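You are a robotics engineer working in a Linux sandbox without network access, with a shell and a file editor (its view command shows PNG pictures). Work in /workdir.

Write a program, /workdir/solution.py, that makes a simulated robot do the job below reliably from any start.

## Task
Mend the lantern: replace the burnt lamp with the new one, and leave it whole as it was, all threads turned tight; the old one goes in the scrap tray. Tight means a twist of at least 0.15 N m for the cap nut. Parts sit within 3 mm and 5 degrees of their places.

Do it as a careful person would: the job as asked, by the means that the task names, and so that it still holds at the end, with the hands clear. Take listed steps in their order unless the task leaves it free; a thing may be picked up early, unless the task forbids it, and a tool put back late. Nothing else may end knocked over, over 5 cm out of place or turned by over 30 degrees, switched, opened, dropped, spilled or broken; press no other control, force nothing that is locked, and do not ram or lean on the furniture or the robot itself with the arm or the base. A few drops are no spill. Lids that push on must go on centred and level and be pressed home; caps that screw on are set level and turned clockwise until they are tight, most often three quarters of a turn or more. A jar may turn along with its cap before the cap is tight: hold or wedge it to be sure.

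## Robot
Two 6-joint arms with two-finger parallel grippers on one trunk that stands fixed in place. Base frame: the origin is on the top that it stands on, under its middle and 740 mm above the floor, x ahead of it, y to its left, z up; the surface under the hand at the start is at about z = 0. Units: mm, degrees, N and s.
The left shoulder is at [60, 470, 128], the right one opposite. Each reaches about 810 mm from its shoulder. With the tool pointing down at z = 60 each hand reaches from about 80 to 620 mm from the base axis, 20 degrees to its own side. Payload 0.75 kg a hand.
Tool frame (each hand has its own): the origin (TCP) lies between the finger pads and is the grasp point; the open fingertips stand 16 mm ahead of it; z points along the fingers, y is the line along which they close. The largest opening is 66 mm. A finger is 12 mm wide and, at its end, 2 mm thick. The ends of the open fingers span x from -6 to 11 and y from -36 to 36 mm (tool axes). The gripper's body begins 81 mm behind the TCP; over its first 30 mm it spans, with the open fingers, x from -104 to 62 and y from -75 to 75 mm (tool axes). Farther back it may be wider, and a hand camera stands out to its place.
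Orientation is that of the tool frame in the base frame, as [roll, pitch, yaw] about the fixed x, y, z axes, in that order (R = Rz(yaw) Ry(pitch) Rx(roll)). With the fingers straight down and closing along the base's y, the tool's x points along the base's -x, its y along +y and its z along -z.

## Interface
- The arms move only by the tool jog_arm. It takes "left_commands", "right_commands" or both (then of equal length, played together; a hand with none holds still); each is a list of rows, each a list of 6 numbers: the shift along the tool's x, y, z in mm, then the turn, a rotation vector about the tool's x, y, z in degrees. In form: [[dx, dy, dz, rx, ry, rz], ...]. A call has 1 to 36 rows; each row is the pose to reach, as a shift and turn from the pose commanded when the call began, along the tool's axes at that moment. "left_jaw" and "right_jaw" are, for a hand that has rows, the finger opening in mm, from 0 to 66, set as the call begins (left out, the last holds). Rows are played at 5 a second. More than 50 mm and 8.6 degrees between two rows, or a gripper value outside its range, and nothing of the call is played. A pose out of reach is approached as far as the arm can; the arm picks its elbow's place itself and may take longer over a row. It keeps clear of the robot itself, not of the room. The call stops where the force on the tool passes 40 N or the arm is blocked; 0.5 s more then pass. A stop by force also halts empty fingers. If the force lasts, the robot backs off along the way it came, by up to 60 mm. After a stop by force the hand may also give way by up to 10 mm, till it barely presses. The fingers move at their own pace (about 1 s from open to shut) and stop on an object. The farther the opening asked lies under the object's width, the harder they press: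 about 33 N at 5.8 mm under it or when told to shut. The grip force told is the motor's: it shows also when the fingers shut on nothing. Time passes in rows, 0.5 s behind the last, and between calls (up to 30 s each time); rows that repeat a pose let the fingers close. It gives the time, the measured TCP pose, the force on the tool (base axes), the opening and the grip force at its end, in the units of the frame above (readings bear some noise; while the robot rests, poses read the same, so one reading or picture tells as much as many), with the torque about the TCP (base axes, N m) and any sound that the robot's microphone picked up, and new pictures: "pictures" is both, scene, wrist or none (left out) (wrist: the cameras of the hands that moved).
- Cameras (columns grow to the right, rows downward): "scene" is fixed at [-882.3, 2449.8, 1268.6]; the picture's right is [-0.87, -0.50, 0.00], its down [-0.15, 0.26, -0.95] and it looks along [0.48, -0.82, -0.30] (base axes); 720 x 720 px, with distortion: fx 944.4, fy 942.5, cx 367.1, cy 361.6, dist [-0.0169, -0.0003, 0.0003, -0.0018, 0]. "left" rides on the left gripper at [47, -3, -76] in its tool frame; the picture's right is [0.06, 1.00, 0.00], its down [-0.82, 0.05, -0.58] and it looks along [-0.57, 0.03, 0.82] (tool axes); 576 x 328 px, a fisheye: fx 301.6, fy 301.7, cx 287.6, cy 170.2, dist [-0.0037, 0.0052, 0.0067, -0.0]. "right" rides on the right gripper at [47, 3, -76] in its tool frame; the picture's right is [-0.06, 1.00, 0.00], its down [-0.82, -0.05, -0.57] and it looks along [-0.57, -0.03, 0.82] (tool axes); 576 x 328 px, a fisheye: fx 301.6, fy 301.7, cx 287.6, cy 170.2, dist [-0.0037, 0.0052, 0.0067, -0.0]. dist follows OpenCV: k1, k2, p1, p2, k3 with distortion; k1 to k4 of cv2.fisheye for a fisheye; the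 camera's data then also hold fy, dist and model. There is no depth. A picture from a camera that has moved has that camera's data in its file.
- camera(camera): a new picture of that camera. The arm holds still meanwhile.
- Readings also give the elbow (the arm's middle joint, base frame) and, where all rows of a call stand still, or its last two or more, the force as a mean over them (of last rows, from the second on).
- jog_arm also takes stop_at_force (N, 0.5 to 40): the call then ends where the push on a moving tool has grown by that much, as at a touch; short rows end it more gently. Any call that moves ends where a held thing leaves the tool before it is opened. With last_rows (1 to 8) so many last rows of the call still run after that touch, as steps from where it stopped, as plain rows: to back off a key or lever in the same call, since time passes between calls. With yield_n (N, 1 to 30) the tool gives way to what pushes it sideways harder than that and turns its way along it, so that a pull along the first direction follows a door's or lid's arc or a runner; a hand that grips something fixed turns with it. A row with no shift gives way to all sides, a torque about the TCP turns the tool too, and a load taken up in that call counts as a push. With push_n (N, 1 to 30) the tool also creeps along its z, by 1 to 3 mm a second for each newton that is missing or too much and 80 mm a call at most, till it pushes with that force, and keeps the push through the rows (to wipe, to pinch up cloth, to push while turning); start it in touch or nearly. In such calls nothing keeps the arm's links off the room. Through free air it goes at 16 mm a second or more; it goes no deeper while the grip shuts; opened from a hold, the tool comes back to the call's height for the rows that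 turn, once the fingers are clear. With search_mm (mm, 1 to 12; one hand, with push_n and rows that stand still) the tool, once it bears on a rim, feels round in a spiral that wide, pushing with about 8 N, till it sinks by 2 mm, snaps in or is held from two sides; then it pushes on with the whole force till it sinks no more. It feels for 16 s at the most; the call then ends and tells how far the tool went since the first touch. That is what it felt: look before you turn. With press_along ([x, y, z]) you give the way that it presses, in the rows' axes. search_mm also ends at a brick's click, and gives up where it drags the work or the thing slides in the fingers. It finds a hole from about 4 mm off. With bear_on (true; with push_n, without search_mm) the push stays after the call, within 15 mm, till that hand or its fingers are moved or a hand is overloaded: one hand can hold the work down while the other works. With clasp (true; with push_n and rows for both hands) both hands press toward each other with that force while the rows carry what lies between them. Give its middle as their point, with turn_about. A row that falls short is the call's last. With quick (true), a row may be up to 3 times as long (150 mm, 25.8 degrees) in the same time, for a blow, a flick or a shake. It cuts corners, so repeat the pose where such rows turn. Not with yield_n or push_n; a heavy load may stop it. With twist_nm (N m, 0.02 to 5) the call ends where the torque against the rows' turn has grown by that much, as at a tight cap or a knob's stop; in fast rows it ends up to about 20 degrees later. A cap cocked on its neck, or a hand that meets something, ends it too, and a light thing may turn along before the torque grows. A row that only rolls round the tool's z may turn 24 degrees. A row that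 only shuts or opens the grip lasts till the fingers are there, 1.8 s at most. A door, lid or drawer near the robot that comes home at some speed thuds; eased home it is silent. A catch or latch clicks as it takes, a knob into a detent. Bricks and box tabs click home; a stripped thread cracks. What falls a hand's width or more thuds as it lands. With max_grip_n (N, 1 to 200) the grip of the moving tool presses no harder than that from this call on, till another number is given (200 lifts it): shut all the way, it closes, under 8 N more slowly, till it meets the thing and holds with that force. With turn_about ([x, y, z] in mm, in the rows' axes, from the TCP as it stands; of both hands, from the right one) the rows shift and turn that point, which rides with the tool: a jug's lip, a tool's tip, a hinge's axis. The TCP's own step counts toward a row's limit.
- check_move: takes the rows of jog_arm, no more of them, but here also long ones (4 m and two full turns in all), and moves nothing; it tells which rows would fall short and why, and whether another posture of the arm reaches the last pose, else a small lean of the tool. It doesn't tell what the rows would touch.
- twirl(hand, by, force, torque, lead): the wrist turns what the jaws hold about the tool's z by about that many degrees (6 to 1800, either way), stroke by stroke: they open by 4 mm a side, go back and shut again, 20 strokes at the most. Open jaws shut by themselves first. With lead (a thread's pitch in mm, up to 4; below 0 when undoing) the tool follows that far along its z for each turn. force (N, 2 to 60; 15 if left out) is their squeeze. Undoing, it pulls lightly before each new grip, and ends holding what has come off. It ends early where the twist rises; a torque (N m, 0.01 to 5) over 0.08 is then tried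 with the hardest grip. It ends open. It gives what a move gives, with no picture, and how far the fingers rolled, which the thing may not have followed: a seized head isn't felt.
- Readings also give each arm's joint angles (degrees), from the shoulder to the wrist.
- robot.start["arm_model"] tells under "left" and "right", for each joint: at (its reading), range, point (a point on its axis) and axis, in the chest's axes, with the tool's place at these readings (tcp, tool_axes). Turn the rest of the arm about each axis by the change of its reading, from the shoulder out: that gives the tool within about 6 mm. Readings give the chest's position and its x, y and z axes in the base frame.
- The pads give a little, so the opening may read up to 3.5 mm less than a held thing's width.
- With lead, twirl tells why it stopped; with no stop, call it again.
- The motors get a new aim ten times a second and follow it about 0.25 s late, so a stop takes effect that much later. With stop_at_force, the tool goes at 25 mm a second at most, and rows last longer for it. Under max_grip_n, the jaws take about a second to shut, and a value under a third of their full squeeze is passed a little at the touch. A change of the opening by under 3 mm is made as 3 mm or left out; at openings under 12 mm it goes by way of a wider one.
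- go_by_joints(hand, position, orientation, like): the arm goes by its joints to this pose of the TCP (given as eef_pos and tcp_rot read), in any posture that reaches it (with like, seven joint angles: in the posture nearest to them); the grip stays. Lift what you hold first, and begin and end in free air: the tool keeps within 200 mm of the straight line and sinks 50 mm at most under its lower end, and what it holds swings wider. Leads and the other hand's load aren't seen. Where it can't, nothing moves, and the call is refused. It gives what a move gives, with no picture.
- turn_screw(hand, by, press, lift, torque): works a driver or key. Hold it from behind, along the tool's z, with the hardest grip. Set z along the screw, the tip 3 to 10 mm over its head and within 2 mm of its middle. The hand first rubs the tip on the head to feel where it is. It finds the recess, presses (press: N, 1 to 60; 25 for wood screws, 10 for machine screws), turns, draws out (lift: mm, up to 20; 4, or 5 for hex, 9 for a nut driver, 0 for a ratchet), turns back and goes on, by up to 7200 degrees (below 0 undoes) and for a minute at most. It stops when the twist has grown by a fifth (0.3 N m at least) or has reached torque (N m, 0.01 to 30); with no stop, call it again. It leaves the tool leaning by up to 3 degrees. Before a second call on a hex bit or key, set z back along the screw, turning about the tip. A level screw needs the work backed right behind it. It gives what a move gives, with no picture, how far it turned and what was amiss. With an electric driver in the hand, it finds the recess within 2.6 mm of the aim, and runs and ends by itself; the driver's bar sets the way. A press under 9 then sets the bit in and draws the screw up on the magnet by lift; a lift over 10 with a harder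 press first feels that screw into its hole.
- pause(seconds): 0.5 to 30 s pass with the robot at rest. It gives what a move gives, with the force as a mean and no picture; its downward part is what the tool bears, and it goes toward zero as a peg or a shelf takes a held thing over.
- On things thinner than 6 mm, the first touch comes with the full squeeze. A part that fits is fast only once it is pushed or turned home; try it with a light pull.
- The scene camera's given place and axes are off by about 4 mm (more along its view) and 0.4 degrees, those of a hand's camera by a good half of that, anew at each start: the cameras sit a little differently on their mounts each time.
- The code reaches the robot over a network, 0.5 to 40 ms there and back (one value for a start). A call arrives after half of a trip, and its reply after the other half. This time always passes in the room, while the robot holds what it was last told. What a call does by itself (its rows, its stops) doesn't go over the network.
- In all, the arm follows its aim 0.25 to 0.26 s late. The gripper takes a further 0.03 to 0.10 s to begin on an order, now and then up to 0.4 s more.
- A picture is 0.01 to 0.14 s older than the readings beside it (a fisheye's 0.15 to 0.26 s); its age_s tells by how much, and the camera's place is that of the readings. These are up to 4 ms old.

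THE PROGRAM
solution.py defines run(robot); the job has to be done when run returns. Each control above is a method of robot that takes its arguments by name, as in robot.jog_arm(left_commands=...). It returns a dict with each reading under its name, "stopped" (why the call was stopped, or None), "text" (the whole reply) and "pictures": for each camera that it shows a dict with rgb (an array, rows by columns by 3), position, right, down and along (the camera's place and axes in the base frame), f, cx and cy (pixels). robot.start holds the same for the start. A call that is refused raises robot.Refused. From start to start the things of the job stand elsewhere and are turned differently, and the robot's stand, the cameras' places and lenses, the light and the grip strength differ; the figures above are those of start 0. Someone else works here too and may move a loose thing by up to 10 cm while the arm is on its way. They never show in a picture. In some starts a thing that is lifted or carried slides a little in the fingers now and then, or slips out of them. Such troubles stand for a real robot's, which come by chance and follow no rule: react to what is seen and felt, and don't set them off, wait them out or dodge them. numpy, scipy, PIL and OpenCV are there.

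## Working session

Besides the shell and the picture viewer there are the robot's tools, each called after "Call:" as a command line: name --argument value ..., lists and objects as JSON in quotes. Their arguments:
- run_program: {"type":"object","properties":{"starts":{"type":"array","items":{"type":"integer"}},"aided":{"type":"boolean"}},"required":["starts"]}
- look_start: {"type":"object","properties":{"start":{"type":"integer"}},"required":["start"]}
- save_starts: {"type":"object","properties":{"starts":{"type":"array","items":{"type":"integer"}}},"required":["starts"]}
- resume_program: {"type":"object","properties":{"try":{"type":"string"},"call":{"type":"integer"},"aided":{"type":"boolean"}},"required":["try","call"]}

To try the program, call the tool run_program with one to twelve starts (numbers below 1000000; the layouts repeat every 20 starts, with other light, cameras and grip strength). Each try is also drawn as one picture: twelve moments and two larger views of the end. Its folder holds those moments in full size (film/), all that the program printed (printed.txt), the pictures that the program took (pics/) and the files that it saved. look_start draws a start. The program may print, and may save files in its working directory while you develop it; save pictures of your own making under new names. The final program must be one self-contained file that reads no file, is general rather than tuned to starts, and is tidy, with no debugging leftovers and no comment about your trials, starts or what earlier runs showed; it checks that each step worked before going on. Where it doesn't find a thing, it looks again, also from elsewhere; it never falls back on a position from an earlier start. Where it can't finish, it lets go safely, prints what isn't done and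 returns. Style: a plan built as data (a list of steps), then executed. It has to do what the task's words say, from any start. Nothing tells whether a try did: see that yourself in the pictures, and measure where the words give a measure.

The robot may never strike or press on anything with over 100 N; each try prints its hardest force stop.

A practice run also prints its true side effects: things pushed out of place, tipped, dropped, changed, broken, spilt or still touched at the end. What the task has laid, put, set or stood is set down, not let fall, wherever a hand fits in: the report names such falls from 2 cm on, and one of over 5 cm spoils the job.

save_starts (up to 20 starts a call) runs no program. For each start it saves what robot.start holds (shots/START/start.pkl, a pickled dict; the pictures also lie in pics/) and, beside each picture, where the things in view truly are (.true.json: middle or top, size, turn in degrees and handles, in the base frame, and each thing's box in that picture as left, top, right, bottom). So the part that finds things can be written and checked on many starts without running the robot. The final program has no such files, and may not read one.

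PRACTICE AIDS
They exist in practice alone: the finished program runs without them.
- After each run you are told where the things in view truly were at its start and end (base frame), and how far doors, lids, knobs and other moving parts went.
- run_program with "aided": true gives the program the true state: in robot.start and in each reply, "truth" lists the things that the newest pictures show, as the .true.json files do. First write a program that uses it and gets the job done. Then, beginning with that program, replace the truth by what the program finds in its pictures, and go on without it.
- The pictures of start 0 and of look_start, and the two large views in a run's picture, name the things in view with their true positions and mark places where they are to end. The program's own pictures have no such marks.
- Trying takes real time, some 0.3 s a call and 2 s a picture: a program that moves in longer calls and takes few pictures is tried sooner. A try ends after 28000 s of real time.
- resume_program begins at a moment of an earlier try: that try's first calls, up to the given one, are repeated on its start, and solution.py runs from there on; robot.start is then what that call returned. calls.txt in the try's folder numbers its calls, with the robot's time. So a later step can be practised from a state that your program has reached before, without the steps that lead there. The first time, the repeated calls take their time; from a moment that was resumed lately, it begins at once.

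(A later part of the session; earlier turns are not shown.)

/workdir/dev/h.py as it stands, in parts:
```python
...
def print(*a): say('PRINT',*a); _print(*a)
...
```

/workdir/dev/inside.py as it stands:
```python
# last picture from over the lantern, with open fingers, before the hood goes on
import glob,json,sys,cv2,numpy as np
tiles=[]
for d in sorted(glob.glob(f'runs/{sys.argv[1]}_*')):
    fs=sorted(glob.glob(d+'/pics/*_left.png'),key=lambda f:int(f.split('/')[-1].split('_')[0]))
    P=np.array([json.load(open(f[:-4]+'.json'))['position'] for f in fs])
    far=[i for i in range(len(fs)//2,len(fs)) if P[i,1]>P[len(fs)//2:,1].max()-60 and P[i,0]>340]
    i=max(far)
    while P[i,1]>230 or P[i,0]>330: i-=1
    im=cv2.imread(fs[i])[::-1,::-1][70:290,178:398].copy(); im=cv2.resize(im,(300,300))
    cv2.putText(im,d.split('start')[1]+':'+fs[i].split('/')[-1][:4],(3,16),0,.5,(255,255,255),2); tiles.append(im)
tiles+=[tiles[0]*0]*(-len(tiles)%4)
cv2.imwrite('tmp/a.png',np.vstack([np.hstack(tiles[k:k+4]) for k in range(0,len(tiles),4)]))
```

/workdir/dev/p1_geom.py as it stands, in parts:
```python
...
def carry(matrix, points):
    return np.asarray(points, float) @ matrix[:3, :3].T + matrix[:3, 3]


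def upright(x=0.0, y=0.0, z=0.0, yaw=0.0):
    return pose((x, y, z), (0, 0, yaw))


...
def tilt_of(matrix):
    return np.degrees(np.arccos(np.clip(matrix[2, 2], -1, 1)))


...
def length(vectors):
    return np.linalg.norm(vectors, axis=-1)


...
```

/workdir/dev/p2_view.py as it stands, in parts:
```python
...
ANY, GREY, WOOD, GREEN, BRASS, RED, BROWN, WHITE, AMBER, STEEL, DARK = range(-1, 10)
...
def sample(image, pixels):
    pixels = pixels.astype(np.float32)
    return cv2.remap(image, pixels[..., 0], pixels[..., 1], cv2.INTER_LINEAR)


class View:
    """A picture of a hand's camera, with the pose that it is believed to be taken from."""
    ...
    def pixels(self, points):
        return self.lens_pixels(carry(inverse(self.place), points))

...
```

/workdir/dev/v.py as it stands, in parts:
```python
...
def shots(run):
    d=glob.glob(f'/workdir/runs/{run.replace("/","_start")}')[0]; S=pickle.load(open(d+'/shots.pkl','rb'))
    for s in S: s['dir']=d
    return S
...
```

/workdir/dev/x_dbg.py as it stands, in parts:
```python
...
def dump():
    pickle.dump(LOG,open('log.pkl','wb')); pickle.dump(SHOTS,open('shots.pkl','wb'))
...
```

View /workdir/tmp/a.png

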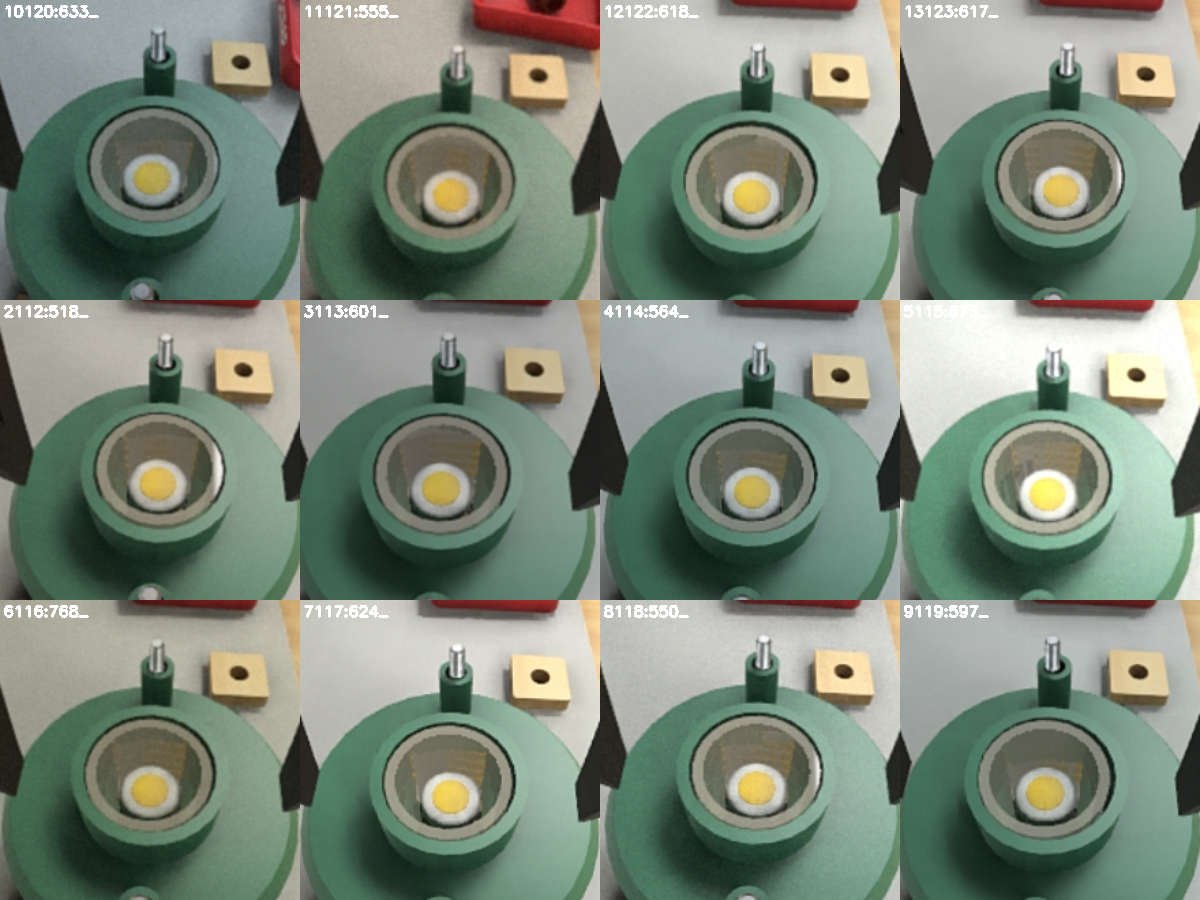

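```bash
cd /workdir && cat dev/x_loop.py dev/dipplot.py dev/loopstat.py && cat dev/h.py
```

```text
VAR=[0]; _ft=Arm.feel_to; JOB=[None]
def feel_to(arm,target,pace):
    job=JOB[0]
    if job and job.held and job.held.name=='tube' and VAR[0]:
        P=target@job.grip; aim=job.seat_of(job.held)[:2,3]+0.3*job.off_seat(job.parts['lower ring'])[:2]
        say('CENTRING'); arm.dip_through(upright(*(aim-P[:2,3]),6)@target,job.grip[:3,3])
    else: _ft(arm,target,pace)
Arm.feel_to=feel_to
def variant(job,v): JOB[0]=job; VAR[0]=v; say('VARIANT',v)
def report(job): say('OFFSETS',*[job.off_seat(job.parts[n])[:2] for n in ('tube','lower ring')],carry(job.parts['tube'].place,70*UP)[:2]-job.base.place[:2,3])
PLAN=PLAN[:11]+sum([[('variant',variant,k%2),PLAN[11],('report',report),PLAN[12],('report',report),PLAN[7],PLAN[8]] for k in range(4)],[])[:-2]+PLAN[13:]
import glob,re,sys,pickle,numpy as np
exec(''.join(open(f).read() for f in sorted(glob.glob('/workdir/dev/p[1-9]_*.py'))))
np.set_printoptions(precision=2,suppress=True,linewidth=200)
rows=[]
for d in sorted(sum([glob.glob(f'runs/{r}_*') for r in sys.argv[1:]],[])):
    L,S,H=(pickle.load(open(f'{d}/{n}.pkl','rb')) for n in ('log','states','shots')); txt=open(d+'/dbg.txt').read()
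    for m in re.finditer(r'#(\d+) dip_through',txt):
        n=int(m[1]); sh=[h for h in H if h['call']<=n][-1]
        if sh['held']!='upper ring': continue
        st=[s for s in S if s['call']<=n][-1]; a=Arm.__new__(Arm); vars(a).update(st['arms'][0]); a.heard=''
        def tool(i):
            while 'left_eef_pos' not in L[i-1][2]: i-=1
            a.take(L[i-1][2]); return a.tool
        G=sh['mount']@inverse(sh['place'])@sh['bodies']['upper ring']; fix=sh['model']@inverse(sh['mount'])@inverse(tool(sh['call']))
        P0,P1=fix@tool(n-1)@G,fix@tool(n)@G
        if P0[2,3]>109: continue
        B=sh['bodies']['base']; T=carry(sh['bodies']['tube'],70*UP)[:2]-B[:2,3]
        rows.append([*(carry(P0,11*UP)[:2]-B[:2,3]),*(carry(P1,11*UP)[:2]-B[:2,3]),*T,100.5-P1[2,3],L[n-1][2]['left_contact_force'][2],*np.degrees(P0[:2,2]),wrapped(yaw_of(P0)-yaw_of(B),180),P0[2,3]-100.5,int(d.split('start')[1]),n])
R=np.array(rows); np.save('tmp/dips.npy',R); print(len(R))
im=np.full((420,1260,3),255,np.uint8)
for k,(name,X) in enumerate((('ring before - base',R[:,:2]),('ring before - tube',R[:,:2]-R[:,4:6]),('ring after - tube',R[:,2:4]-R[:,4:6]))):
    c=np.array([210+420*k,210]); cv2.putText(im,name,(420*k+10,15),0,.5,(0,0,0))
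    for r in (1,2): cv2.circle(im,tuple(c),70*r,(200,200,200))
    cv2.drawMarker(im,tuple(c),(150,150,150),0,300)
    for x,r in zip(X,R): cv2.circle(im,tuple((c+70*x*(1,-1)).astype(int)),3,(0,160,0) if r[6]>4.5 else (0,0,255) if r[6]<2 else (255,0,0),-1)
cv2.imwrite('tmp/a.png',im)
import glob,re,sys,numpy as np
tot={}
for d in sorted(glob.glob(f'runs/{sys.argv[1]}_*')):
    for c in open(d+'/dbg.txt').read().split('VARIANT ')[1:]:
        off=re.findall(r'OFFSETS (.*)',c)
        if not off: continue
        o=[np.array(x.split(),float) for x in re.findall(r'\[(.*?)\]',off[0])]
        ring=c.split('put the upper ring back real')[1].split('=== STEP')[0]
        dips=[(np.array(m[1].split(),float),eval(m[2])) for m in re.finditer(r'dip_through l t \S+ \[(.*?)\] F (\[.*?\])',ring)]
        n=len(dips)-1; tot.setdefault(c[0],[]).append(n)
        print(d[14:].ljust(6),'V'+c[0],'tube top',o[2].round(1),'lower',o[1].round(1),'dips',n,'stops',ring.count('>> jog_arm stopped'))
print({k:(np.mean(v).round(1),np.mean(np.array(v)==1).round(2)) for k,v in tot.items()})


# ======== practice harness (never part of the final file): logs only
import pickle, traceback, time, glob, copy
np.set_printoptions(precision=2, suppress=True, linewidth=250)
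LOG=[]; SHOTS=[]; STATES=[]; _f=open('dbg.txt','w'); _t0=time.time(); RESUME=None; UPTO=99; FILM=False; _print=print
def say(*a): _print('#%d'%len(LOG),*a,file=_f,flush=True)
def print(*a): say('PRINT',*a); _print(*a)
def p6(T): return np.r_[T[:3,3],np.degrees(np.arcsin(np.clip(T[:2,2],-1,1)))*np.sign(T[2,2]),heading_of(T)].round(1)
class Spy:
    def __init__(s,r): s._r=r; s.start=r.start; s.Refused=r.Refused; s.truth=r.start.get('truth'); s.pic=None
    def __getattr__(s,n):
        def f(**kw):
            try: res=getattr(s._r,n)(**kw)
            except s.Refused as e: say('   >> REFUSED',e); raise
            LOG.append((n,kw,{k:v for k,v in res.items() if k not in('pictures','truth')}))
            if res.get('pictures'):
                s.truth=res.get('truth'); s.pic=(len(LOG),kw.get('camera'),{k:v for k,v in list(res['pictures'].values())[0].items() if k!='rgb'})
                cv2.imwrite('p%04d.png'%len(LOG),list(res['pictures'].values())[0]['rgb'][...,::-1]); LOG[-1][2]['truth']=s.truth
            extra=[l for l in res['text'].split('\n') if not l.startswith(('every row','left_','right_','chest','time_s','left joints allow','right joints allow','taken','head pan'))]
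            if extra: say('   >>',n,' | '.join(extra)[:300])
            return res
        return f
ORIGIN=[None]
def true_of(robot,body):
    if not robot.truth: return ''
    for t in robot.truth:
        if t['name']=='lantern repair board': ORIGIN[0]=np.array([t['centre'][0]-60,t['centre'][1],0])
    key={'base':'base','lower ring':'ring','upper ring':'ring','left nut':'nut','right nut':'nut','tray':'tray','board':'zz'}.get(body.name,body.name)
    c=[t for t in robot.truth if key in t['name'] and 'centre' in t]
    if not c or ORIGIN[0] is None or body.place is None: return ''
    mid=carry(body.place,(0,0,{'base':70,'ring':19.5,'nut':11.2,'tray':14,'hood':25,'tube':35.5}.get(key,31.5)))
    t=min(c,key=lambda t:length(np.array(t['centre'])-ORIGIN[0]-mid)); return 'TRUE-me %s tilt %s'%((np.array(t['centre'])-ORIGIN[0]-mid).round(1),t['tilt'])
def state(arm,tag=''):
    r=arm.reply; s=arm.side; say(tag,s[0],'t',r['time_s'],p6(arm.tool),'F',r[s+'_contact_force'],'Tz',r[s+'_torque'][2],'w',r[s+'_grip_width'],r[s+'_finger_force'],'q6 %.0f'%arm.joints[5])
_match=Job.match
def match(self,arm,view,doubts,*a,**k):
    cam=arm.camera_belief()[0]; sc,lesson=_match(self,arm,view,doubts,*a,**k); R=arm.robot
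    say('look',len(SHOTS),arm.side[0],step_between(cam,view.place).round(1),' '.join('%s %.2f'%(b.name,s) for b,s in sc.items() if b not in doubts and s>0))
    for b in doubts:
        if sc[b]>.05 or len(doubts)==1: say('     ',b.name,'%.2f'%sc[b],p6(b.place),true_of(R,b))
    SHOTS.append(dict(call=R.pic[0],side=arm.side,pic=R.pic[2],place=view.place,model=cam,mount=arm.mount,opening=arm.opening,truth=R.truth,held=self.held and self.held.name,doubts={b.name:d for b,d in doubts.items()},
        scores={b.name:s for b,s in sc.items()},bodies={b.name:b.place.copy() for b in [self.tray,*self.parts.values()] if b.place is not None}))
    return sc,lesson
Job.match=match
def traced(cls,name,after):
    f=getattr(cls,name,None)
    if f is None: return
    def g(self,*a,**k):
        n=len(LOG); r=f(self,*a,**k); after(self,len(LOG)-n,*a); return r
    setattr(cls,name,g)
traced(Arm,'settle',lambda s,n,T,*a: n and say('settle',n,step_between(s.tool,T).round(1)))
for _n in ('dip_through','grip','roll_to','ease_to','travel'): traced(Arm,_n,lambda s,n,*a,_n=_n: state(s,_n))
traced(Job,'see_held',lambda s,n,*a: s.held and say('   grip',p6(s.grip@upright(z=s.held.hold))))
_rd=Job.run_down
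def run_down(s,*a):
    t=_rd(s,*a); say('TWIST %.2f'%t); return t
Job.run_down=run_down
_fs=filled_share
def filled_share(*a):
    r=_fs(*a); say('FILLED %.3f'%r); return r
_pg=part_guesses
def part_guesses(*a):
    r=_pg(*a); say('GUESSES',*[p6(g[0]) for g in r]); return r
traced(Job,'examine',lambda s,n,part,g: say('EXAMINED',part.name,None if part.place is None else p6(part.place),true_of(s.arm.robot,part)))
traced(Job,'go_round',lambda s,n,arm: say('errors',arm.errors))
def snapshot(job):
    R=job.arm.robot; job.arm.robot=job.helper.robot=None
    d=dict(arms=[{k:(list(x) if isinstance(x,list) else x) for k,x in vars(a).items() if k!='reply'} for a in (job.arm,job.helper)],parts={b.name:b.place for b in [job.tray,*job.parts.values()]},more={b.name:(b.last_seen,b.is_fast) for b in job.parts.values()},call=len(LOG),
        rest={k:v for k,v in vars(job).items() if k not in('arms','arm','helper','board','tray','parts','base','held','grip')})
    job.arm.robot=job.helper.robot=R; return copy.deepcopy(d)
def resumed(robot,run,number):
    d=glob.glob(f'/workdir/runs/{run}*')[0]; s=[s for s in pickle.load(open(d+'/states.pkl','rb')) if s['step']==number][0]; LOG.extend(pickle.load(open(d+'/log.pkl','rb'))[:s['call']])
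    robot.start=pickle.load(open('/workdir/shots/0/start.pkl','rb')); job=Job(robot)
    for a,v in zip((job.arm,job.helper),s['arms']): vars(a).update(v); a.robot=robot; a.reply=[r for n,k,r in LOG if 'left_eef_pos' in r][-1]
    for b in [job.tray,*job.parts.values()]: b.place=s['parts'][b.name]
    for n,v in s.get('more',{'burnt lamp':(None,number<=9),'new lamp':(None,number>10)}).items(): job.parts[n].last_seen,job.parts[n].is_fast=v
    vars(job).update(s['rest']); return job
LAYS=0
def lay(job,name,rng):
    """Practice: set a part down gently on its side somewhere near, then forget where it is."""
    part=job.parts[name]; job.find(part); origin=part.middle[:2]
    def take(*slants):
        job.grips=lambda p,h=0: job.rated([p.place@g for s in slants for g in p.side_grips(s)])
        try: job.lift(part)
        finally: del job.grips
    def put(centre,radius,tries):
        o=job.obstacles(); o=o[o[:,2]>MAT+1,:2]
        for _ in range(tries):
            xy=centre+rng.uniform(-radius,radius,2); P=upright(*xy,MAT)@part.lying(rng.uniform(0,360)); pts=carry(P,part.points[::5])[:,:2]
            if pts[:,0].min()<-100 or pts[:,0].max()>215 or length(o[:,None]-pts).min()<8 or any(length(xy-q.place[:2,3])<q.radius for q in job.parts.values() if q is not part and q.place is not None): continue
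            T=job.best_of(job.placings(P,15),min(66,job.arm.opening+11))
            if T is not None: P=T@job.grip; job.set_down(T); part.place=P; say('LAID',name,xy,'top toward %.0f'%np.degrees(np.arctan2(P[1,2],P[0,2]))); return True
    take(55)
    if not put(origin,90,3):
        if not put(np.array((140,60)),30,100): raise Trouble('TEST no spot')
        job.find(part); take(90,80)
        if not put(origin,90,200): raise Trouble('TEST no spot')
    if name=='new lamp' and rng.random()<.6: say('PASS ON'); job.pass_on(part); say('PASSED')
    else: part.place,part.last_seen=None,origin
def run(robot):
    rng=np.random.default_rng(int(robot.start['pictures']['left']['rgb'].sum())); todo=rng.choice([10,11,14],LAYS,replace=False)
    robot=Spy(robot)
    try:
        job=resumed(robot,*RESUME) if RESUME else Job(robot)
        for number,step in enumerate(PLAN[:UPTO]):
            if RESUME and number<RESUME[1]: continue
            say('=== STEP',number,step[0],'real %.0f cpu %.0f'%(time.time()-_t0,time.process_time())); STATES.append({**snapshot(job),'step':number})
            if number in todo:
                try: lay(job,step[2],rng)
                except Trouble as e: print('TEST lay:',e); carry_out(job,robot,'TEST',Job.recover)
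            if not carry_out(job,robot,*step): carry_out(job,robot,'let go safely',Job.stand_back); print('Not done from',number); break
        else: print('done')
        say('=== END real %.0f cpu %.0f'%(time.time()-_t0,time.process_time()))
    except Exception: say(traceback.format_exc()); _print(traceback.format_exc()[-500:])
    finally:
        for n,x in (('log',LOG),('shots',SHOTS),('states',STATES)): pickle.dump(x,open(n+'.pkl','wb'))
```

```bash
cd /workdir && cat dev/p2_view.py dev/p6_search.py
```

```text
# ---------------------------------------------------------------- pictures

ANY, GREY, WOOD, GREEN, BRASS, RED, BROWN, WHITE, AMBER, STEEL, DARK = range(-1, 10)
FINGER_HULL = np.array([(-1.5, 0, 16.4), (8.3, 0, 16.4), (8.3, 2.2, 16.4), (-29, 7, -60), (-29, 30, -60),
                        (17, 21, -28), (17, 55, -45), (10, 55, -75), (10, 7, -75)])
FINGER_LINES = np.array([[(-1.5, -0.07, 16.35), (-14.4, 3.45, -20)], [(-1.5, -0.07, 16.35), (8.26, -0.07, 16.35)],
                         [(8.26, 2.2, 16.35), (15.7, 17.4, -20)]])


def ramp(value, zero, one):
    return np.clip((value - zero) / (one - zero), 0, 1)


def sample(image, pixels):
    pixels = pixels.astype(np.float32)
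    return cv2.remap(image, pixels[..., 0], pixels[..., 1], cv2.INTER_LINEAR)


class View:
    """A picture of a hand's camera, with the pose that it is believed to be taken from."""

    def __init__(self, picture, place):
        self.place = place
        self.focal = np.array([picture["f"], picture["fy"]])
        self.middle = np.array([picture["cx"], picture["cy"]])
        self.lens = np.r_[np.asarray(picture["dist"], float)[::-1], 1.0]
        self.rgb = picture["rgb"].astype(np.float32)
        self.free = np.zeros(self.rgb.shape[:2], np.float32)
        self.free[3:-3, 3:-3] = 1
        self.tones = self.balance_colours()
        self.paints = self.sort_colours(*self.tones)

    def balance_colours(self):
        """Each pixel's redness and blueness, against those of the grey things, and its brightness."""
        smooth = cv2.GaussianBlur(self.rgb, (0, 0), 0.8)
        logs, bright = np.log(smooth + 6), smooth.mean(2)
        red, blue = logs[..., 0] - logs[..., 1], logs[..., 2] - logs[..., 1]
        plain = (np.hypot(red, blue) < 0.2) & (bright > 80) & (bright < 240)
        if plain.sum() > 2000:
            red, blue = red - np.median(red[plain]), blue - np.median(blue[plain])
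        return np.array([red, blue, bright])

    @staticmethod
    def sort_colours(red, blue, bright):
        """How well each pixel suits each paint; the last layer suits anything."""
        neutral = ramp(np.hypot(red, blue), 0.24, 0.12)
        layers = {
            GREY: neutral * ramp(bright, 45, 75),
            WOOD: ramp(red, 0.03, 0.1) * ramp(blue, -0.12, -0.22) * ramp(red, 0.7, 0.5),
            GREEN: np.maximum(ramp(red, -0.06, -0.15) * ramp(blue, -0.62, -0.42), ramp(bright, 40, 25)),
            BRASS: ramp(blue + np.abs(red), -0.12, -0.26),
            RED: ramp(red + 0.5 * blue, 0.3, 0.55),
            BROWN: ramp(red, 0.1, 0.2) * ramp(blue, -0.08, -0.18) * ramp(bright, 200, 160),
            AMBER: ramp(blue - 0.5 * red, -0.03, -0.07) * ramp(np.hypot(red, blue), 0.5, 0.35),
            WHITE: ramp(np.hypot(red, blue + 0.05), 0.4, 0.2) * ramp(bright, 70, 110),
            STEEL: ramp(np.hypot(red, blue), 0.45, 0.25),
            DARK: ramp(np.hypot(red, blue), 0.4, 0.25) * ramp(bright, 100, 70),
        }
        return np.stack([layers[paint] for paint in sorted(layers)] + [np.ones_like(bright)])

    def lens_pixels(self, points):
        radius = np.maximum(length(points[..., :2]), 1e-9)
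        angle = np.arctan2(radius, points[..., 2])
        bent = angle * np.polyval(self.lens, np.minimum(angle, 1.3) ** 2)
        return points[..., :2] * (bent / radius)[..., None] * self.focal + self.middle

    def pixels(self, points):
        return self.lens_pixels(carry(inverse(self.place), points))

    def rays(self, pixels):
        flat = (np.asarray(pixels, float) - self.middle) / self.focal
        angle = bent = length(flat)
        for _ in range(5):
            angle = bent / np.polyval(self.lens, angle ** 2)
        local = np.concatenate([unit(flat) * np.sin(angle)[..., None], np.cos(angle)[..., None]], -1)
        return local @ self.place[:3, :3].T

    def on_level(self, pixels, height):
        """Where the rays of these pixels meet a level plane."""
        rays, eye = self.rays(pixels), self.place[:3, 3]
        return eye + rays * (height - eye[2]) / np.minimum(rays[..., 2:], -1e-3)

    def shows(self, pixels):
        return sample(self.free, np.atleast_2d(pixels)[None])[0] > 0.99

    def lit(self, pixels):
        return ramp(sample(self.rgb, pixels[None])[0].mean(1), 20, 40)

    def hide_fingers(self, mount, opening, margin):
        """Leave out the pixels that the fingers cover."""
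        hidden = np.zeros(self.free.shape, np.uint8)
        shares = np.linspace(0, 1, 9)[:, None, None]
        for side in (-1, 1):
            corners = carry(inverse(mount), (FINGER_HULL + (0, opening / 2, 0)) * (1, side, 1))
            for facet in corners[ConvexHull(corners).simplices]:
                rim = (facet * (1 - shares) + np.roll(facet, -1, 0) * shares).transpose(1, 0, 2)
                cv2.fillPoly(hidden, [self.lens_pixels(rim.reshape(-1, 3)).astype(np.int32)], 1)
        self.free *= 1 - cv2.dilate(hidden, np.ones((2 * margin + 1,) * 2, np.uint8))

    def outline(self, body, bodies):
        """The body's edge points that are in sight, with the paint on either side of each."""
        eye = self.place[:3, 3]
        points, tangents = body.edges(eye)
        pixels = self.pixels(carry(body.place, points))
        along = (self.pixels(carry(body.place, points + 0.01 * tangents)) - pixels) * 100
        keep = self.shows(pixels) & (length(along) > 0.3)
        points, pixels, along, light = points[keep], pixels[keep], along[keep], self.lit(pixels)[keep]
        normals = unit(along)[:, ::-1] * (1, -1)
        beside = pixels + np.array([-0.05, 0.05, -2.2, 2.2])[:, None, None] * normals
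        run, paint, face, _ = (v.reshape(4, -1) for v in cast(bodies, eye, self.rays(beside).reshape(-1, 3)))
        distance = length(carry(body.place, points) - eye)
        own = (np.abs(run[:2] - distance).min(0) < 3.0) & (face[0] != face[1])
        alone = np.where(paint[0] != paint[1], (paint[:2] == paint[2:]).all(0), (face[:2] == face[2:]).all(0))
        keep = own & alone
        density = np.minimum(length(along) / 4, 1) * light
        return points[keep], normals[keep], paint[:2, keep], density[keep]

    def match(self, points, normals, paints, reach):
        """For each point, the pixel on its normal where the picture has a suitable edge."""
        pixels = self.pixels(points)
        steps = np.arange(-reach - 3.0, reach + 3.1, 0.5)
        line = pixels[:, None] + steps[:, None] * normals[:, None]
        aside = normals[:, None, ::-1] * (1, -1)
        colours = sum(sample(self.rgb, line + k * aside) for k in (-1.5, -0.5, 0.5, 1.5)) / 4
        slope = length(colours[:, 8:-4] + colours[:, 7:-5] - colours[:, 5:-7] - colours[:, 4:-8]) / 3
        columns = np.clip(np.rint(line[..., 0]).astype(int), 0, self.free.shape[1] - 1)
        rows = np.clip(np.rint(line[..., 1]).astype(int), 0, self.free.shape[0] - 1)
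        before, after = (self.paints[side[:, None], rows, columns] * self.free[rows, columns] for side in paints)
        suits = np.maximum(before[:, 1:-11], before[:, 3:-9]) * np.maximum(after[:, 11:-1], after[:, 9:-3])
        steps = steps[6:-6]
        peaks = np.zeros(slope.shape, bool)
        peaks[:, 1:-1] = (slope[:, 1:-1] >= slope[:, :-2]) & (slope[:, 1:-1] > slope[:, 2:])
        quality = peaks * suits * ramp(slope, 3, 12)
        best = (quality * np.sqrt(slope) * np.exp(-0.5 * (steps / reach) ** 2)).argmax(1)
        best, index = np.clip(best, 1, len(steps) - 2), np.arange(len(pixels))
        left, peak, right = (slope[index, best + k] for k in (-1, 0, 1))
        shift = steps[best] + 0.25 * np.clip((right - left) / np.maximum(2 * peak - left - right, 1e-6), -1, 1)
        return pixels + shift[:, None] * normals, quality[index, best]

    def misfit(self, body, points, normals, found):
        """Pixel errors, and their slopes against a step of the camera and one of the body."""
        relative = inverse(self.place) @ body.place
        seen = carry(relative, points)
        pixels = self.lens_pixels(seen)
        slope = ((self.lens_pixels(seen + 0.01 * np.eye(3)[:, None]) - pixels) * normals).sum(2).T * 100
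        own = slope @ relative[:3, :3]
        return (((found - pixels) * normals).sum(1), -np.c_[slope, np.radians(np.cross(seen, slope))],
                np.c_[own, np.radians(np.cross(points, own))])



# ---------------------------------------------------------------- searching a picture


def patches(mask, smallest):
    """The pixels of each patch of the mask, largest first."""
    count, labels, stats, _ = cv2.connectedComponentsWithStats(mask.astype(np.uint8))
    order = sorted(range(1, count), key=lambda label: -stats[label, cv2.CC_STAT_AREA])
    return [np.argwhere(labels == label)[:, ::-1] for label in order if stats[label, cv2.CC_STAT_AREA] >= smallest]


def lantern_guesses(view):
    """Places of the whole lantern that suit the picture: two brass patches, a rod's spacing apart, on green."""
    brass = cv2.morphologyEx((view.paints[BRASS] * view.free > 0.8).astype(np.uint8), cv2.MORPH_CLOSE, np.ones((3, 3)))
    nuts = []
    for patch in patches(cv2.morphologyEx(brass, cv2.MORPH_OPEN, np.ones((4, 4))), 60):
        middle, radius = cv2.minEnclosingCircle(view.on_level(patch, 130)[:, :2].astype(np.float32))
        if 7 < radius < 24:
            nuts.append(np.array(middle))
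    guesses = []
    for left in nuts:
        for right in nuts:
            x, y = left - right
            if y > abs(x) and abs(np.hypot(x, y) - 96) < 15:
                place = upright(*(left + right) / 2, yaw=np.degrees(np.arctan2(-x, y)))
                hood = view.pixels(carry(place, [(across, 0, 120) for across in range(-50, 51, 10)]))
                guesses.append((sample(view.paints[GREEN], hood[None]).mean(), place))
    return [place for green, place in sorted(guesses, key=lambda guess: -guess[0]) if green > 0.5]


def tray_guesses(view):
    """Places of the tray that suit the picture: a red square of its size."""
    guesses = []
    for patch in patches(view.paints[RED] * view.free > 0.5, 400):
        middle, sides, yaw = cv2.minAreaRect(view.on_level(patch, MAT + 26)[:, :2].astype(np.float32))
        if 92 < min(sides) and max(sides) < 150:
            guesses.append(upright(*middle, MAT, wrapped(yaw, 90)))
    return guesses


def unexplained(view, scene):
    """The pixels whose colour is not the usual one of what should be there."""
    rows, columns = np.mgrid[1:view.free.shape[0]:3, 1:view.free.shape[1]:3]
    paints = cast(scene, view.place[:3, 3], view.rays(np.c_[columns.ravel(), rows.ravel()]))[1].reshape(rows.shape)
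    mask = np.zeros(view.free.shape, bool)
    for paint, leeway in ((GREY, 0.04), (WOOD, 0.13), (GREEN, 0.2), (RED, 0.3)):
        area = cv2.resize((paints == paint).astype(np.float32), view.free.shape[::-1]) * view.free > 0.99
        if area.sum() > 300:
            red, blue, bright = view.tones[:, area]
            mask[area] = ((np.hypot(red - np.median(red), blue - np.median(blue)) > leeway)
                          | (bright > 1.1 * np.percentile(bright, 85)))
    return mask


def silhouette(pixels):
    """The convex hull of the pixels, its area and its middle."""
    hull = cv2.convexHull(pixels.astype(np.float32))
    moments = cv2.moments(hull)
    return hull, moments["m00"], np.array([moments["m10"], moments["m01"]]) / max(moments["m00"], 1e-6)


def part_guesses(view, scene, part):
    """For each patch of the part's paint that nothing known explains: poses in which the part would cover it."""
    mask = unexplained(view, scene) & ((view.paints[part.shapes[0].paint] > 0.3) | (view.tones[2] > 225))
    mask = cv2.medianBlur(mask.astype(np.uint8), 3)
    mask = cv2.morphologyEx(cv2.morphologyEx(mask, cv2.MORPH_CLOSE, np.ones((7, 7))), cv2.MORPH_OPEN, np.ones((7, 7)))
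    eye, groups = view.place[:3, 3], []
    for patch in patches(mask, 80)[:10]:
        hull, area, middle = silhouette(patch)
        ray, guesses = view.rays([middle]), []
        behind = eye[2] + ray[0, 2] * min(cast(scene, eye, ray)[0][0], 2000)
        for level in {0.0, MAT, round(max(behind, 0), 1)}:
            for rest in part.rests():
                height = level + carry(rest, part.height / 2 * UP)[2]
                spot = aim = view.on_level(middle, height)[:2]
                for _ in range(2):
                    place = upright(*spot, level) @ rest
                    outline, size, centre = silhouette(view.pixels(carry(place, part.points)))
                    spot = spot + aim - view.on_level(centre, height)[:2]
                common = cv2.intersectConvexConvex(hull, outline)[0]
                overlap = common / (area + size - common)
                if overlap > 0.3 and is_borne(spot, level, scene):
                    guesses.append((overlap + 0.15 * (tilt_of(place) < 5), place))
        if guesses:
            groups.append(sorted(guesses, key=lambda guess: -guess[0])[:26])
    return [[place for _, place in group] for group in sorted(groups, key=lambda group: -group[0][0])]


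def is_borne(spot, level, scene):
    return spot[0] < MAT_SPAN[0][1] and abs(cast(scene, np.r_[spot, level + 20], -UP[None])[0][0] - 20) < 5


def turn_to_holes(view, part):
    """Turn a ring or the hood about its axis till its holes lie on dark spots."""
    turns = [upright(yaw=yaw) for yaw in np.arange(-90, 90, 1.5)]
    circle = np.array([upright(yaw=yaw)[:3, 0] for yaw in range(0, 360, 45)])
    holes = np.vstack([carry(turn, [(*rod, part.shapes[-1].profile[0, 1]) for rod in RODS]) for turn in turns])
    inner, outer = (view.pixels(carry(part.place, holes[:, None] + radius * circle)) for radius in (1.8, 5.6))
    contrast = np.log((sample(view.tones[2], outer).min(1) + 6) / (sample(view.tones[2], inner).mean(1) + 6))
    contrast = (contrast.clip(0) * sample(view.free, outer).min(1)).reshape(-1, 2).sum(1)
    if contrast.max() > 0.8:
        part.place = part.place @ turns[contrast.argmax()]


def chips_on_top(view, lamp):
    """How much more yellow the new lamp shows near its top, where its chips belong, than near its foot."""
    foot, top = sample(cv2.blur(view.paints[BRASS], (17, 17)), view.pixels(carry(lamp.place, [[18 * UP, 52 * UP]])))[0]
    return top - foot


def filled_share(view, tray):
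    """The share of the tray's opening that shows another colour than its own."""
    pixels = view.pixels(carry(tray.place, [(x, y, TRAY_RIM) for x in range(-45, 46, 3) for y in range(-45, 46, 3)]))
    shown = view.shows(pixels)
    return (shown & (sample(view.paints[RED], pixels[None])[0] < 0.5)).sum() / max(shown.sum(), 1)
```

```bash
cd /workdir && cat > dev/tubeseen.py <<'EOF'
import glob,sys,pickle,numpy as np
exec(''.join(open(f).read() for f in sorted(glob.glob('/workdir/dev/p[1-9]_*.py'))))
np.set_printoptions(precision=2,suppress=True,linewidth=200)
rows=[]
for d in sorted(sum([glob.glob(f'runs/{r}_*') for r in sys.argv[1:]],[])):
    H=pickle.load(open(d+'/shots.pkl','rb'))
    for h in H:
        B=h['bodies']
        if h['held'] or 'tube' not in h['doubts'] or 'base' not in h['doubts']: continue
        if 'hood' in B and length(B['hood'][:2,3])<20: continue
        ring='upper ring' in B and length(B['upper ring'][:2,3])<20
        v=View({**h['pic'],'rgb':cv2.imread(d+'/p%04d.png'%h['call'])[...,::-1]},h['place'])
        c=np.array([(20.1*np.cos(a),20.1*np.sin(a),70.8) for a in np.linspace(0,6.28,36)])
        seat=upright(*B['base'][:2,3],40.5)
        px=v.pixels(carry(seat,c))
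        rows.append((d[5:],h['call'],ring,h['scores']['tube'],sample(v.paints[GREEN],px[None]).mean(),np.median(sample(v.tones[0],px[None])),B['tube'][2,3]-40.5,length(B['tube'][:2,3]-B['base'][:2,3]),tilt_of(B['tube'])))
pickle.dump(rows,open('tmp/tubeseen.pkl','wb'))
for ring in (0,1):
    R=[r for r in rows if r[2]==ring]; A=np.array([r[3:] for r in R]); print('ring',ring,len(R)); print(np.percentile(A,[0,1,5,50,95,99,100],axis=0).T)
    for r in sorted(R,key=lambda r:r[3])[:6]: print('  ',r[:2],np.array(r[3:]))
EOF
python3 dev/tubeseen.py 028 029 030 033 034
```

```text
ring 0 319
[[ 0.09  0.42  0.68  0.87  0.95  0.97  0.99]
 [ 0.    0.    0.    0.    0.03  0.24  0.86]
 [-0.22 -0.05 -0.03 -0.01 -0.   -0.    0.  ]
 [-0.22 -0.12  0.06  0.39  0.78  0.87  1.26]
 [ 0.02  0.07  0.15  0.8   1.61  2.01  2.1 ]
 [ 0.13  0.16  0.2   0.52  1.07  2.29  2.39]]
   ('034_start105', 550) [ 0.09  0.86 -0.22  0.27  1.28  0.3 ]
   ('034_start105', 657) [ 0.1   0.86 -0.22  1.26  0.53  1.2 ]
   ('029_start40', 1000) [ 0.39  0.24 -0.05  0.65  0.95  2.33]
   ('029_start40', 1177) [ 0.41  0.24 -0.05  0.64  0.76  2.38]
   ('029_start40', 1343) [ 0.42  0.23 -0.05  0.62  0.72  2.39]
   ('029_start40', 707) [ 0.45  0.24 -0.05  0.66  0.83  2.27]
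ring 1 234
[[ 0.1   0.6   0.63  0.8   0.91  0.93  0.94]
 [ 0.    0.    0.    0.    0.    0.01  1.  ]
 [-0.35  0.    0.01  0.02  0.02  0.02  0.02]
 [-0.18 -0.05 -0.01  0.32  0.7   0.76  0.78]
 [ 0.03  0.12  0.18  0.67  1.35  2.06  2.11]
 [ 0.    0.    0.01  0.42  0.94  1.08  1.09]]
   ('034_start105', 628) [ 0.1   0.98 -0.35  0.28  1.05  0.3 ]
   ('034_start105', 625) [ 0.14  1.   -0.34  0.28  1.2   0.3 ]
   ('030_start32', 692) [0.59 0.   0.02 0.14 0.33 0.18]
   ('030_start60', 827) [0.6  0.   0.02 0.3  1.15 0.54]
   ('029_start35', 617) [0.61 0.   0.02 0.15 0.45 0.29]
   ('029_start35', 620) [0.61 0.   0.02 0.15 0.52 0.28]
```

```bash
cd /workdir && for f in dev/p[1-9]_*.py; do diff dev/bak031/$(basename $f) $f; done; python3 dev/loopstat.py 033; python3 dev/loopstat.py 034; python3 dev/dipplot.py 028 029 030 033 034
```

```text
321,323c321,324
<         """Line up over this pose, then pass it by the shoulder alone, so that the tool does not stray sideways."""
<         self.travel(raised(entry, 4), pace=5)
<         self.settle(self.true_chain(self.swung(self.route([entry], 100.0)[-1], 2.5))[0], across=0.4, tip=tip)
---
>         """Line up over this pose, then pass it by the shoulder alone, so as not to stray; gives the depth reached."""
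>         self.travel(raised(entry, 7), pace=5)
>         over = self.true_chain(self.swung(self.route([entry], 100.0)[-1], 5))[0]
>         self.settle(over, across=0.4, along=1.6, tip=tip)
325,327c326,328
<         command[1] = self.swung(self.joints, -8)[1] + 0.75 * FRICTION_LAG[1]
<         self.play([*np.linspace(self.command, command, 6)[1:], command])
<         return self.tool[2, 3] < entry[2, 3] - 2.5
---
>         command[1] = self.swung(self.joints, max(entry[2, 3] - self.tool[2, 3], -8) - 6)[1] + 0.75 * FRICTION_LAG[1]
>         self.play([*np.linspace(self.command, command, 7)[1:], command])
>         return entry[2, 3] - self.tool[2, 3]
19c19,20
< SLIDES = [pose(), pose(turn=(0, 8, 0)), pose(turn=(0, -8, 0)), pose((0, 0, 4))]  # of a part between the pads
---
> SLIDES = [*(pose(turn=(0, angle, 0)) for angle in (0, 8, -8)),  # of a part between the pads
>           *(upright(z=depth) for depth in (4, -6, 11))]
171c171,173
<                 if arm.dip_through(entry, self.grip[:3, 3]):
---
>                 depth = arm.dip_through(entry, self.grip[:3, 3])
>                 caught = gap > 12 and arm.upward_force > 4  # on one side, so that it tips in the fingers
>                 if depth > (5 if caught else 2.5):
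173c175
<                 arm.travel(raised(entry, 6), pace=5)
---
>                 arm.travel(raised(entry, 10), pace=5)
100    V0 tube top [ 1.5 -0.7] lower [0.3 0.1] dips 1 stops 0
100    V1 tube top [0.8 0.6] lower [0.4 0.1] dips 1 stops 0
100    V0 tube top [ 1.  -0.9] lower [ 0.1 -0.3] dips 1 stops 0
100    V1 tube top [0.2 0.1] lower [ 0.5 -0.3] dips 4 stops 0
100    V0 tube top [ 0.1 -0.8] lower [-0.6 -0.4] dips 1 stops 0
100    V1 tube top [ 0.2 -0.4] lower [-0.2 -0.8] dips 7 stops 0
105    V0 tube top [0.2 0.3] lower [0.2 0. ] dips 2 stops 0
105    V1 tube top [0.4 0.9] lower [ 0.3 -0. ] dips 7 stops 0
105    V0 tube top [-0.4 -0.4] lower [0. 0.] dips 1 stops 0
105    V1 tube top [0.5 0.5] lower [ 0.2 -0.1] dips 1 stops 0
105    V0 tube top [ 1.3 -0.6] lower [ 0.2 -0.1] dips 1 stops 0
105    V1 tube top [-0.1  0.2] lower [ 0.1 -0.4] dips 7 stops 0
107    V0 tube top [ 1.  -0.8] lower [ 0.2 -0.1] dips 8 stops 0
107    V1 tube top [0.8 0. ] lower [ 0.3 -0.3] dips 2 stops 0
107    V0 tube top [0.7 1.4] lower [ 0.3 -0.2] dips 4 stops 0
107    V1 tube top [0.2 0.8] lower [ 0.3 -0.4] dips 7 stops 0
107    V0 tube top [ 1.1 -0.5] lower [0.2 0.1] dips 1 stops 0
107    V1 tube top [0.2 0.7] lower [ 0.3 -0.4] dips 2 stops 0
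12122  V0 tube top [0.3 1.3] lower [ 0.6 -0.1] dips 1 stops 0
12122  V1 tube top [0.1 0.7] lower [-0.1 -0.4] dips 8 stops 0
12122  V0 tube top [-0. -0.] lower [-0.3 -0.6] dips 1 stops 0
12122  V1 tube top [0.2 0.6] lower [-0.4 -0.1] dips 7 stops 0
12122  V0 tube top [ 1.  -0.2] lower [-0.1 -0.2] dips 1 stops 0
12122  V1 tube top [-0.1  1. ] lower [ 0.1 -0.3] dips 8 stops 0
37     V0 tube top [1.1 1. ] lower [ 0.2 -0.3] dips 1 stops 0
37     V1 tube top [-0.  1.] lower [-0.1 -0.2] dips 6 stops 1
37     V0 tube top [ 0.3 -0.8] lower [ 0.3 -0.3] dips 3 stops 1
37     V1 tube top [-0.4 -0.1] lower [-0.3 -0.6] dips 3 stops 0
37     V0 tube top [ 1. -1.] lower [ 0.4 -0.8] dips 1 stops 0
37     V1 tube top [-0.2  0.1] lower [ 0.4 -0.7] dips 1 stops 0
5115   V0 tube top [0.  0.1] lower [-0.  -0.1] dips 1 stops 0
5115   V1 tube top [ 0.4 -0. ] lower [-0.  -0.7] dips 1 stops 0
5115   V0 tube top [-0.1 -0.9] lower [ 0.2 -0.9] dips 1 stops 0
5115   V1 tube top [-0.  -0.7] lower [-0.1 -0.2] dips 1 stops 0
5115   V0 tube top [ 0.9 -0.7] lower [ 0.4 -1. ] dips 1 stops 0
5115   V1 tube top [0.3 0.1] lower [-0.2 -0.6] dips 1 stops 0
6116   V0 tube top [ 1.5 -0.7] lower [0.3 0.1] dips 1 stops 0
6116   V1 tube top [0.6 0.4] lower [ 0.1 -0.3] dips 2 stops 0
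6116   V0 tube top [-0.1  1.1] lower [ 0.1 -0.2] dips 1 stops 0
6116   V1 tube top [-0.  1.] lower [ 0.2 -0.5] dips 27 stops 1
6116   V0 tube top [-0.3 -0.1] lower [-0.6 -0.4] dips 5 stops 0
6116   V1 tube top [ 0.5 -0.1] lower [-0.  -0.8] dips 1 stops 1
7117   V0 tube top [ 0.1 -1. ] lower [-0.2 -0.1] dips 1 stops 0
7117   V1 tube top [0.3 0.4] lower [ 0.1 -0.8] dips 1 stops 0
7117   V0 tube top [ 1.  -0.2] lower [-0.1 -0.2] dips 1 stops 0
7117   V1 tube top [-0.   0.6] lower [ 0.  -0.3] dips 7 stops 0
7117   V0 tube top [-0.2  0.4] lower [ 0.2 -0.6] dips 2 stops 0
7117   V1 tube top [-0.1  0.2] lower [-0.2 -0.5] dips 2 stops 0
{'0': (np.float64(1.8), np.float64(0.75)), '1': (np.float64(4.8), np.float64(0.33))}
100    V0 tube top [ 0.6 -1.1] lower [-0.  -0.7] dips 8 stops 1
100    V1 tube top [0.2 0.9] lower [-0.  -0.3] dips 23 stops 0
100    V0 tube top [ 1.  -1.2] lower [ 0.6 -0.8] dips 2 stops 0
100    V1 tube top [0.4 0.2] lower [ 0.6 -0.9] dips 2 stops 0
105    V0 tube top [1.  1.1] lower [ 0.2 -0. ] dips 5 stops 0
12122  V0 tube top [1.1 0.6] lower [ 0.3 -0.6] dips 2 stops 0
12122  V1 tube top [ 1.  -0.2] lower [ 0.6 -0.3] dips 1 stops 0
12122  V0 tube top [-0.2  0.5] lower [0.3 0. ] dips 2 stops 0
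12122  V1 tube top [-0.   0.1] lower [-0.5 -0.6] dips 4 stops 0
37     V0 tube top [0.6 0.1] lower [ 1.  -0.8] dips 2 stops 0
37     V1 tube top [-0.   0.8] lower [ 0.1 -0.1] dips 19 stops 0
37     V0 tube top [ 0.4 -0.7] lower [-0.  -0.8] dips 4 stops 0
37     V1 tube top [0.1 0.5] lower [ 0.5 -0.5] dips 2 stops 0
6116   V0 tube top [ 1.5 -0.1] lower [0.3 0. ] dips 1 stops 0
6116   V1 tube top [0.4 0.5] lower [ 0.5 -0.2] dips 2 stops 0
6116   V0 tube top [ 0.3 -0.8] lower [ 0.1 -0.4] dips 1 stops 0
6116   V1 tube top [0.1 0.5] lower [ 0.1 -0.8] dips 2 stops 0
7117   V0 tube top [ 0.8 -1.5] lower [-0.  -0.6] dips 2 stops 0
7117   V1 tube top [ 0.6 -0.1] lower [ 0.5 -0.7] dips 1 stops 0
7117   V0 tube top [ 1.8 -0.1] lower [0.6 0. ] dips 2 stops 0
7117   V1 tube top [ 0.6 -0.1] lower [ 0.2 -0.8] dips 1 stops 0
{'0': (np.float64(2.8), np.float64(0.18)), '1': (np.float64(5.7), np.float64(0.3))}
316
```

View /workdir/tmp/a.png

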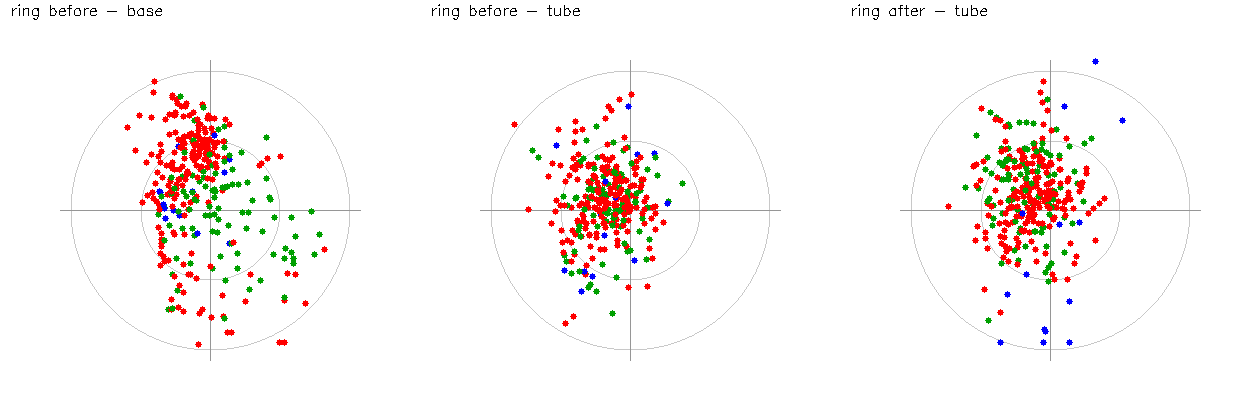

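```bash
cd /workdir && grep -n "=== STEP\|PRINT" runs/034_start105/dbg.txt | sed -n 11,32p | cut -c1-150; awk -F'[# ]' '$2>=527 && $2<=556' runs/034_start105/dbg.txt | grep -v "^#[0-9]*  " | cut -c1-190; cat dev/sub.py
```

```text
332:#366 === STEP 10 push the new lamp in real 791 cpu 28
374:#415 === STEP 11 variant real 869 cpu 29
376:#415 === STEP 12 put the tube back real 869 cpu 29
422:#478 === STEP 13 report real 955 cpu 31
424:#478 === STEP 14 put the upper ring back real 955 cpu 31
477:#534 PRINT put the upper ring back: the upper ring does not go down
562:#625 === STEP 15 report real 1314 cpu 38
564:#625 === STEP 16 take the upper ring off real 1314 cpu 38
598:#654 === STEP 17 take the tube out real 1379 cpu 39
623:#665 PRINT take the tube out: the hand has no room there
627:#669 PRINT take the tube out: the hand has no room there
631:#673 PRINT take the tube out: the hand has no room there
635:#677 PRINT take the tube out: the hand has no room there
639:#681 PRINT take the tube out: the hand has no room there
642:#683 PRINT take the tube out: a way is out of the arm's reach
645:#685 PRINT take the tube out: a way is out of the arm's reach
648:#687 PRINT take the tube out: a way is out of the arm's reach
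651:#689 PRINT let go safely: a way is out of the arm's reach
654:#691 PRINT let go safely: a way is out of the arm's reach
657:#693 PRINT let go safely: a way is out of the arm's reach
660:#695 PRINT let go safely: a way is out of the arm's reach
663:#697 PRINT let go safely: a way is out of the arm's reach
#527 settle 12 [ 0.4  0.6 -3.9 -0.1 -0.4 -0.1]
#528 dip_through l t 779.3 [ -1.    0.1 138.5   0.    0.1 -90.3] F [-4.1, 6.1, 13.2] Tz 0.02 w 54.0 32.9 q6 -30
#529 travel l t 780.8 [ -0.8  -0.1 145.1   0.2  -0.1 -90.3] F [0.1, 0.3, -0.3] Tz 0.03 w 54.0 33.1 q6 -30
#531 look 87 l [ 0. -0. -0.  0.  0.  0.] 
#531 look 88 l [ 0. -0. -0.  0.  0.  0.] 
#532 travel l t 783.0 [ -0.5  -0.6 144.2   0.1  -0.1 -90. ] F [-1.3, 1.0, 0.0] Tz 0.02 w 54.0 32.8 q6 -29
#533 dip_through l t 784.9 [ -0.4  -1.6 131.6   0.9  -1.3 -90. ] F [-0.2, 0.0, 2.5] Tz 0.01 w 54.0 33.0 q6 -29
#534 travel l t 787.5 [ -0.2  -1.6 118.1  -0.2   0.6 -90.2] F [-1.8, 1.3, 12.2] Tz -0.01 w 54.0 32.9 q6 -30
#534 PRINT put the upper ring back: the upper ring does not go down
#535 ease_to l t 788.6 [ -0.2  -1.6 117.9  -0.2   0.6 -90.2] F [0.4, -0.9, 3.9] Tz 0.0 w 54.0 32.8 q6 -30
#536 travel l t 792.3 [ -0.4  -1.6 158.7   0.1  -0.2 -90.2] F [0.5, -0.7, -4.3] Tz 0.02 w 54.0 32.9 q6 -29
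#538 look 89 l [-0.  0.  0. -0. -0. -0.] 
#538 look 90 l [-0.  0.  0. -0. -0.  0.] 
#540 travel l t 797.2 [110.6 180.1  87.1  -0.3   6.6 -90.2] F [-3.5, 2.8, 14.2] Tz 0.01 w 54.0 32.6 q6 -62
#542 look 91 l [ 0.   0.   0.1 -0.  -0.   0. ] 
#542 look 92 l [-0.   0.   0.1 -0.  -0.  -0. ] 
#542 look 93 l [ 0.  -0.   0.1 -0.  -0.  -0. ] 
#542 look 94 l [ 0. -0.  0. -0. -0. -0.] 
#543 travel l t 802.3 [108.9 186.3  46.2   0.8  16.9 -89.7] F [-8.1, 4.4, 10.7] Tz 0.23 w 54.0 33.2 q6 -76
#544 ease_to l t 803.4 [110.2 186.7  46.    0.5  16.9 -89.6] F [-0.7, -0.2, -0.4] Tz 0.04 w 54.0 33.6 q6 -76
#545 grip l t 804.8 [110.4 186.1  46.2   0.3  16.9 -90. ] F [-2.7, 0.5, -0.4] Tz 0.01 w 65.0 0.0 q6 -76
#547 travel l t 806.5 [110.7 186.5  74.8   0.3  16.8 -90.4] F [-1.8, -0.4, -1.9] Tz 0.05 w 65.0 0.1 q6 -74
#548 travel l t 810.1 [  0.8  21.7 164.3  -0.6  -0.2 -89.8] F [-0.6, 2.9, 0.1] Tz -0.03 w 65.0 0.1 q6 -30
#550 look 95 l [-0.  -0.1 -0.1 -0.  -0.   0. ] board 0.79
#552 travel l t 814.5 [109.6 223.4 162.8   0.5  -0.  -89.9] F [2.6, -2.0, -0.5] Tz 0.01 w 65.0 0.0 q6 -61
#554 look 96 l [ 0.1 -0.  -0.1  0.   0.  -0. ] board 0.74
#554 look 97 l [-0.  0. -0. -0.  0.  0.] 
#554 look 98 l [-0.  0. -0. -0.  0.  0.] 
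#556 travel l t 817.8 [111.3 184.4  92.    0.5   0.2 -90.3] F [-3.8, 1.8, -1.5] Tz 0.01 w 65.0 0.1 q6 -57
def sub(f,old,new):
    f='/workdir/dev/'+f; s=open(f).read(); assert s.count(old)==1,(f,old,s.count(old)); open(f,'w').write(s.replace(old,new))
```

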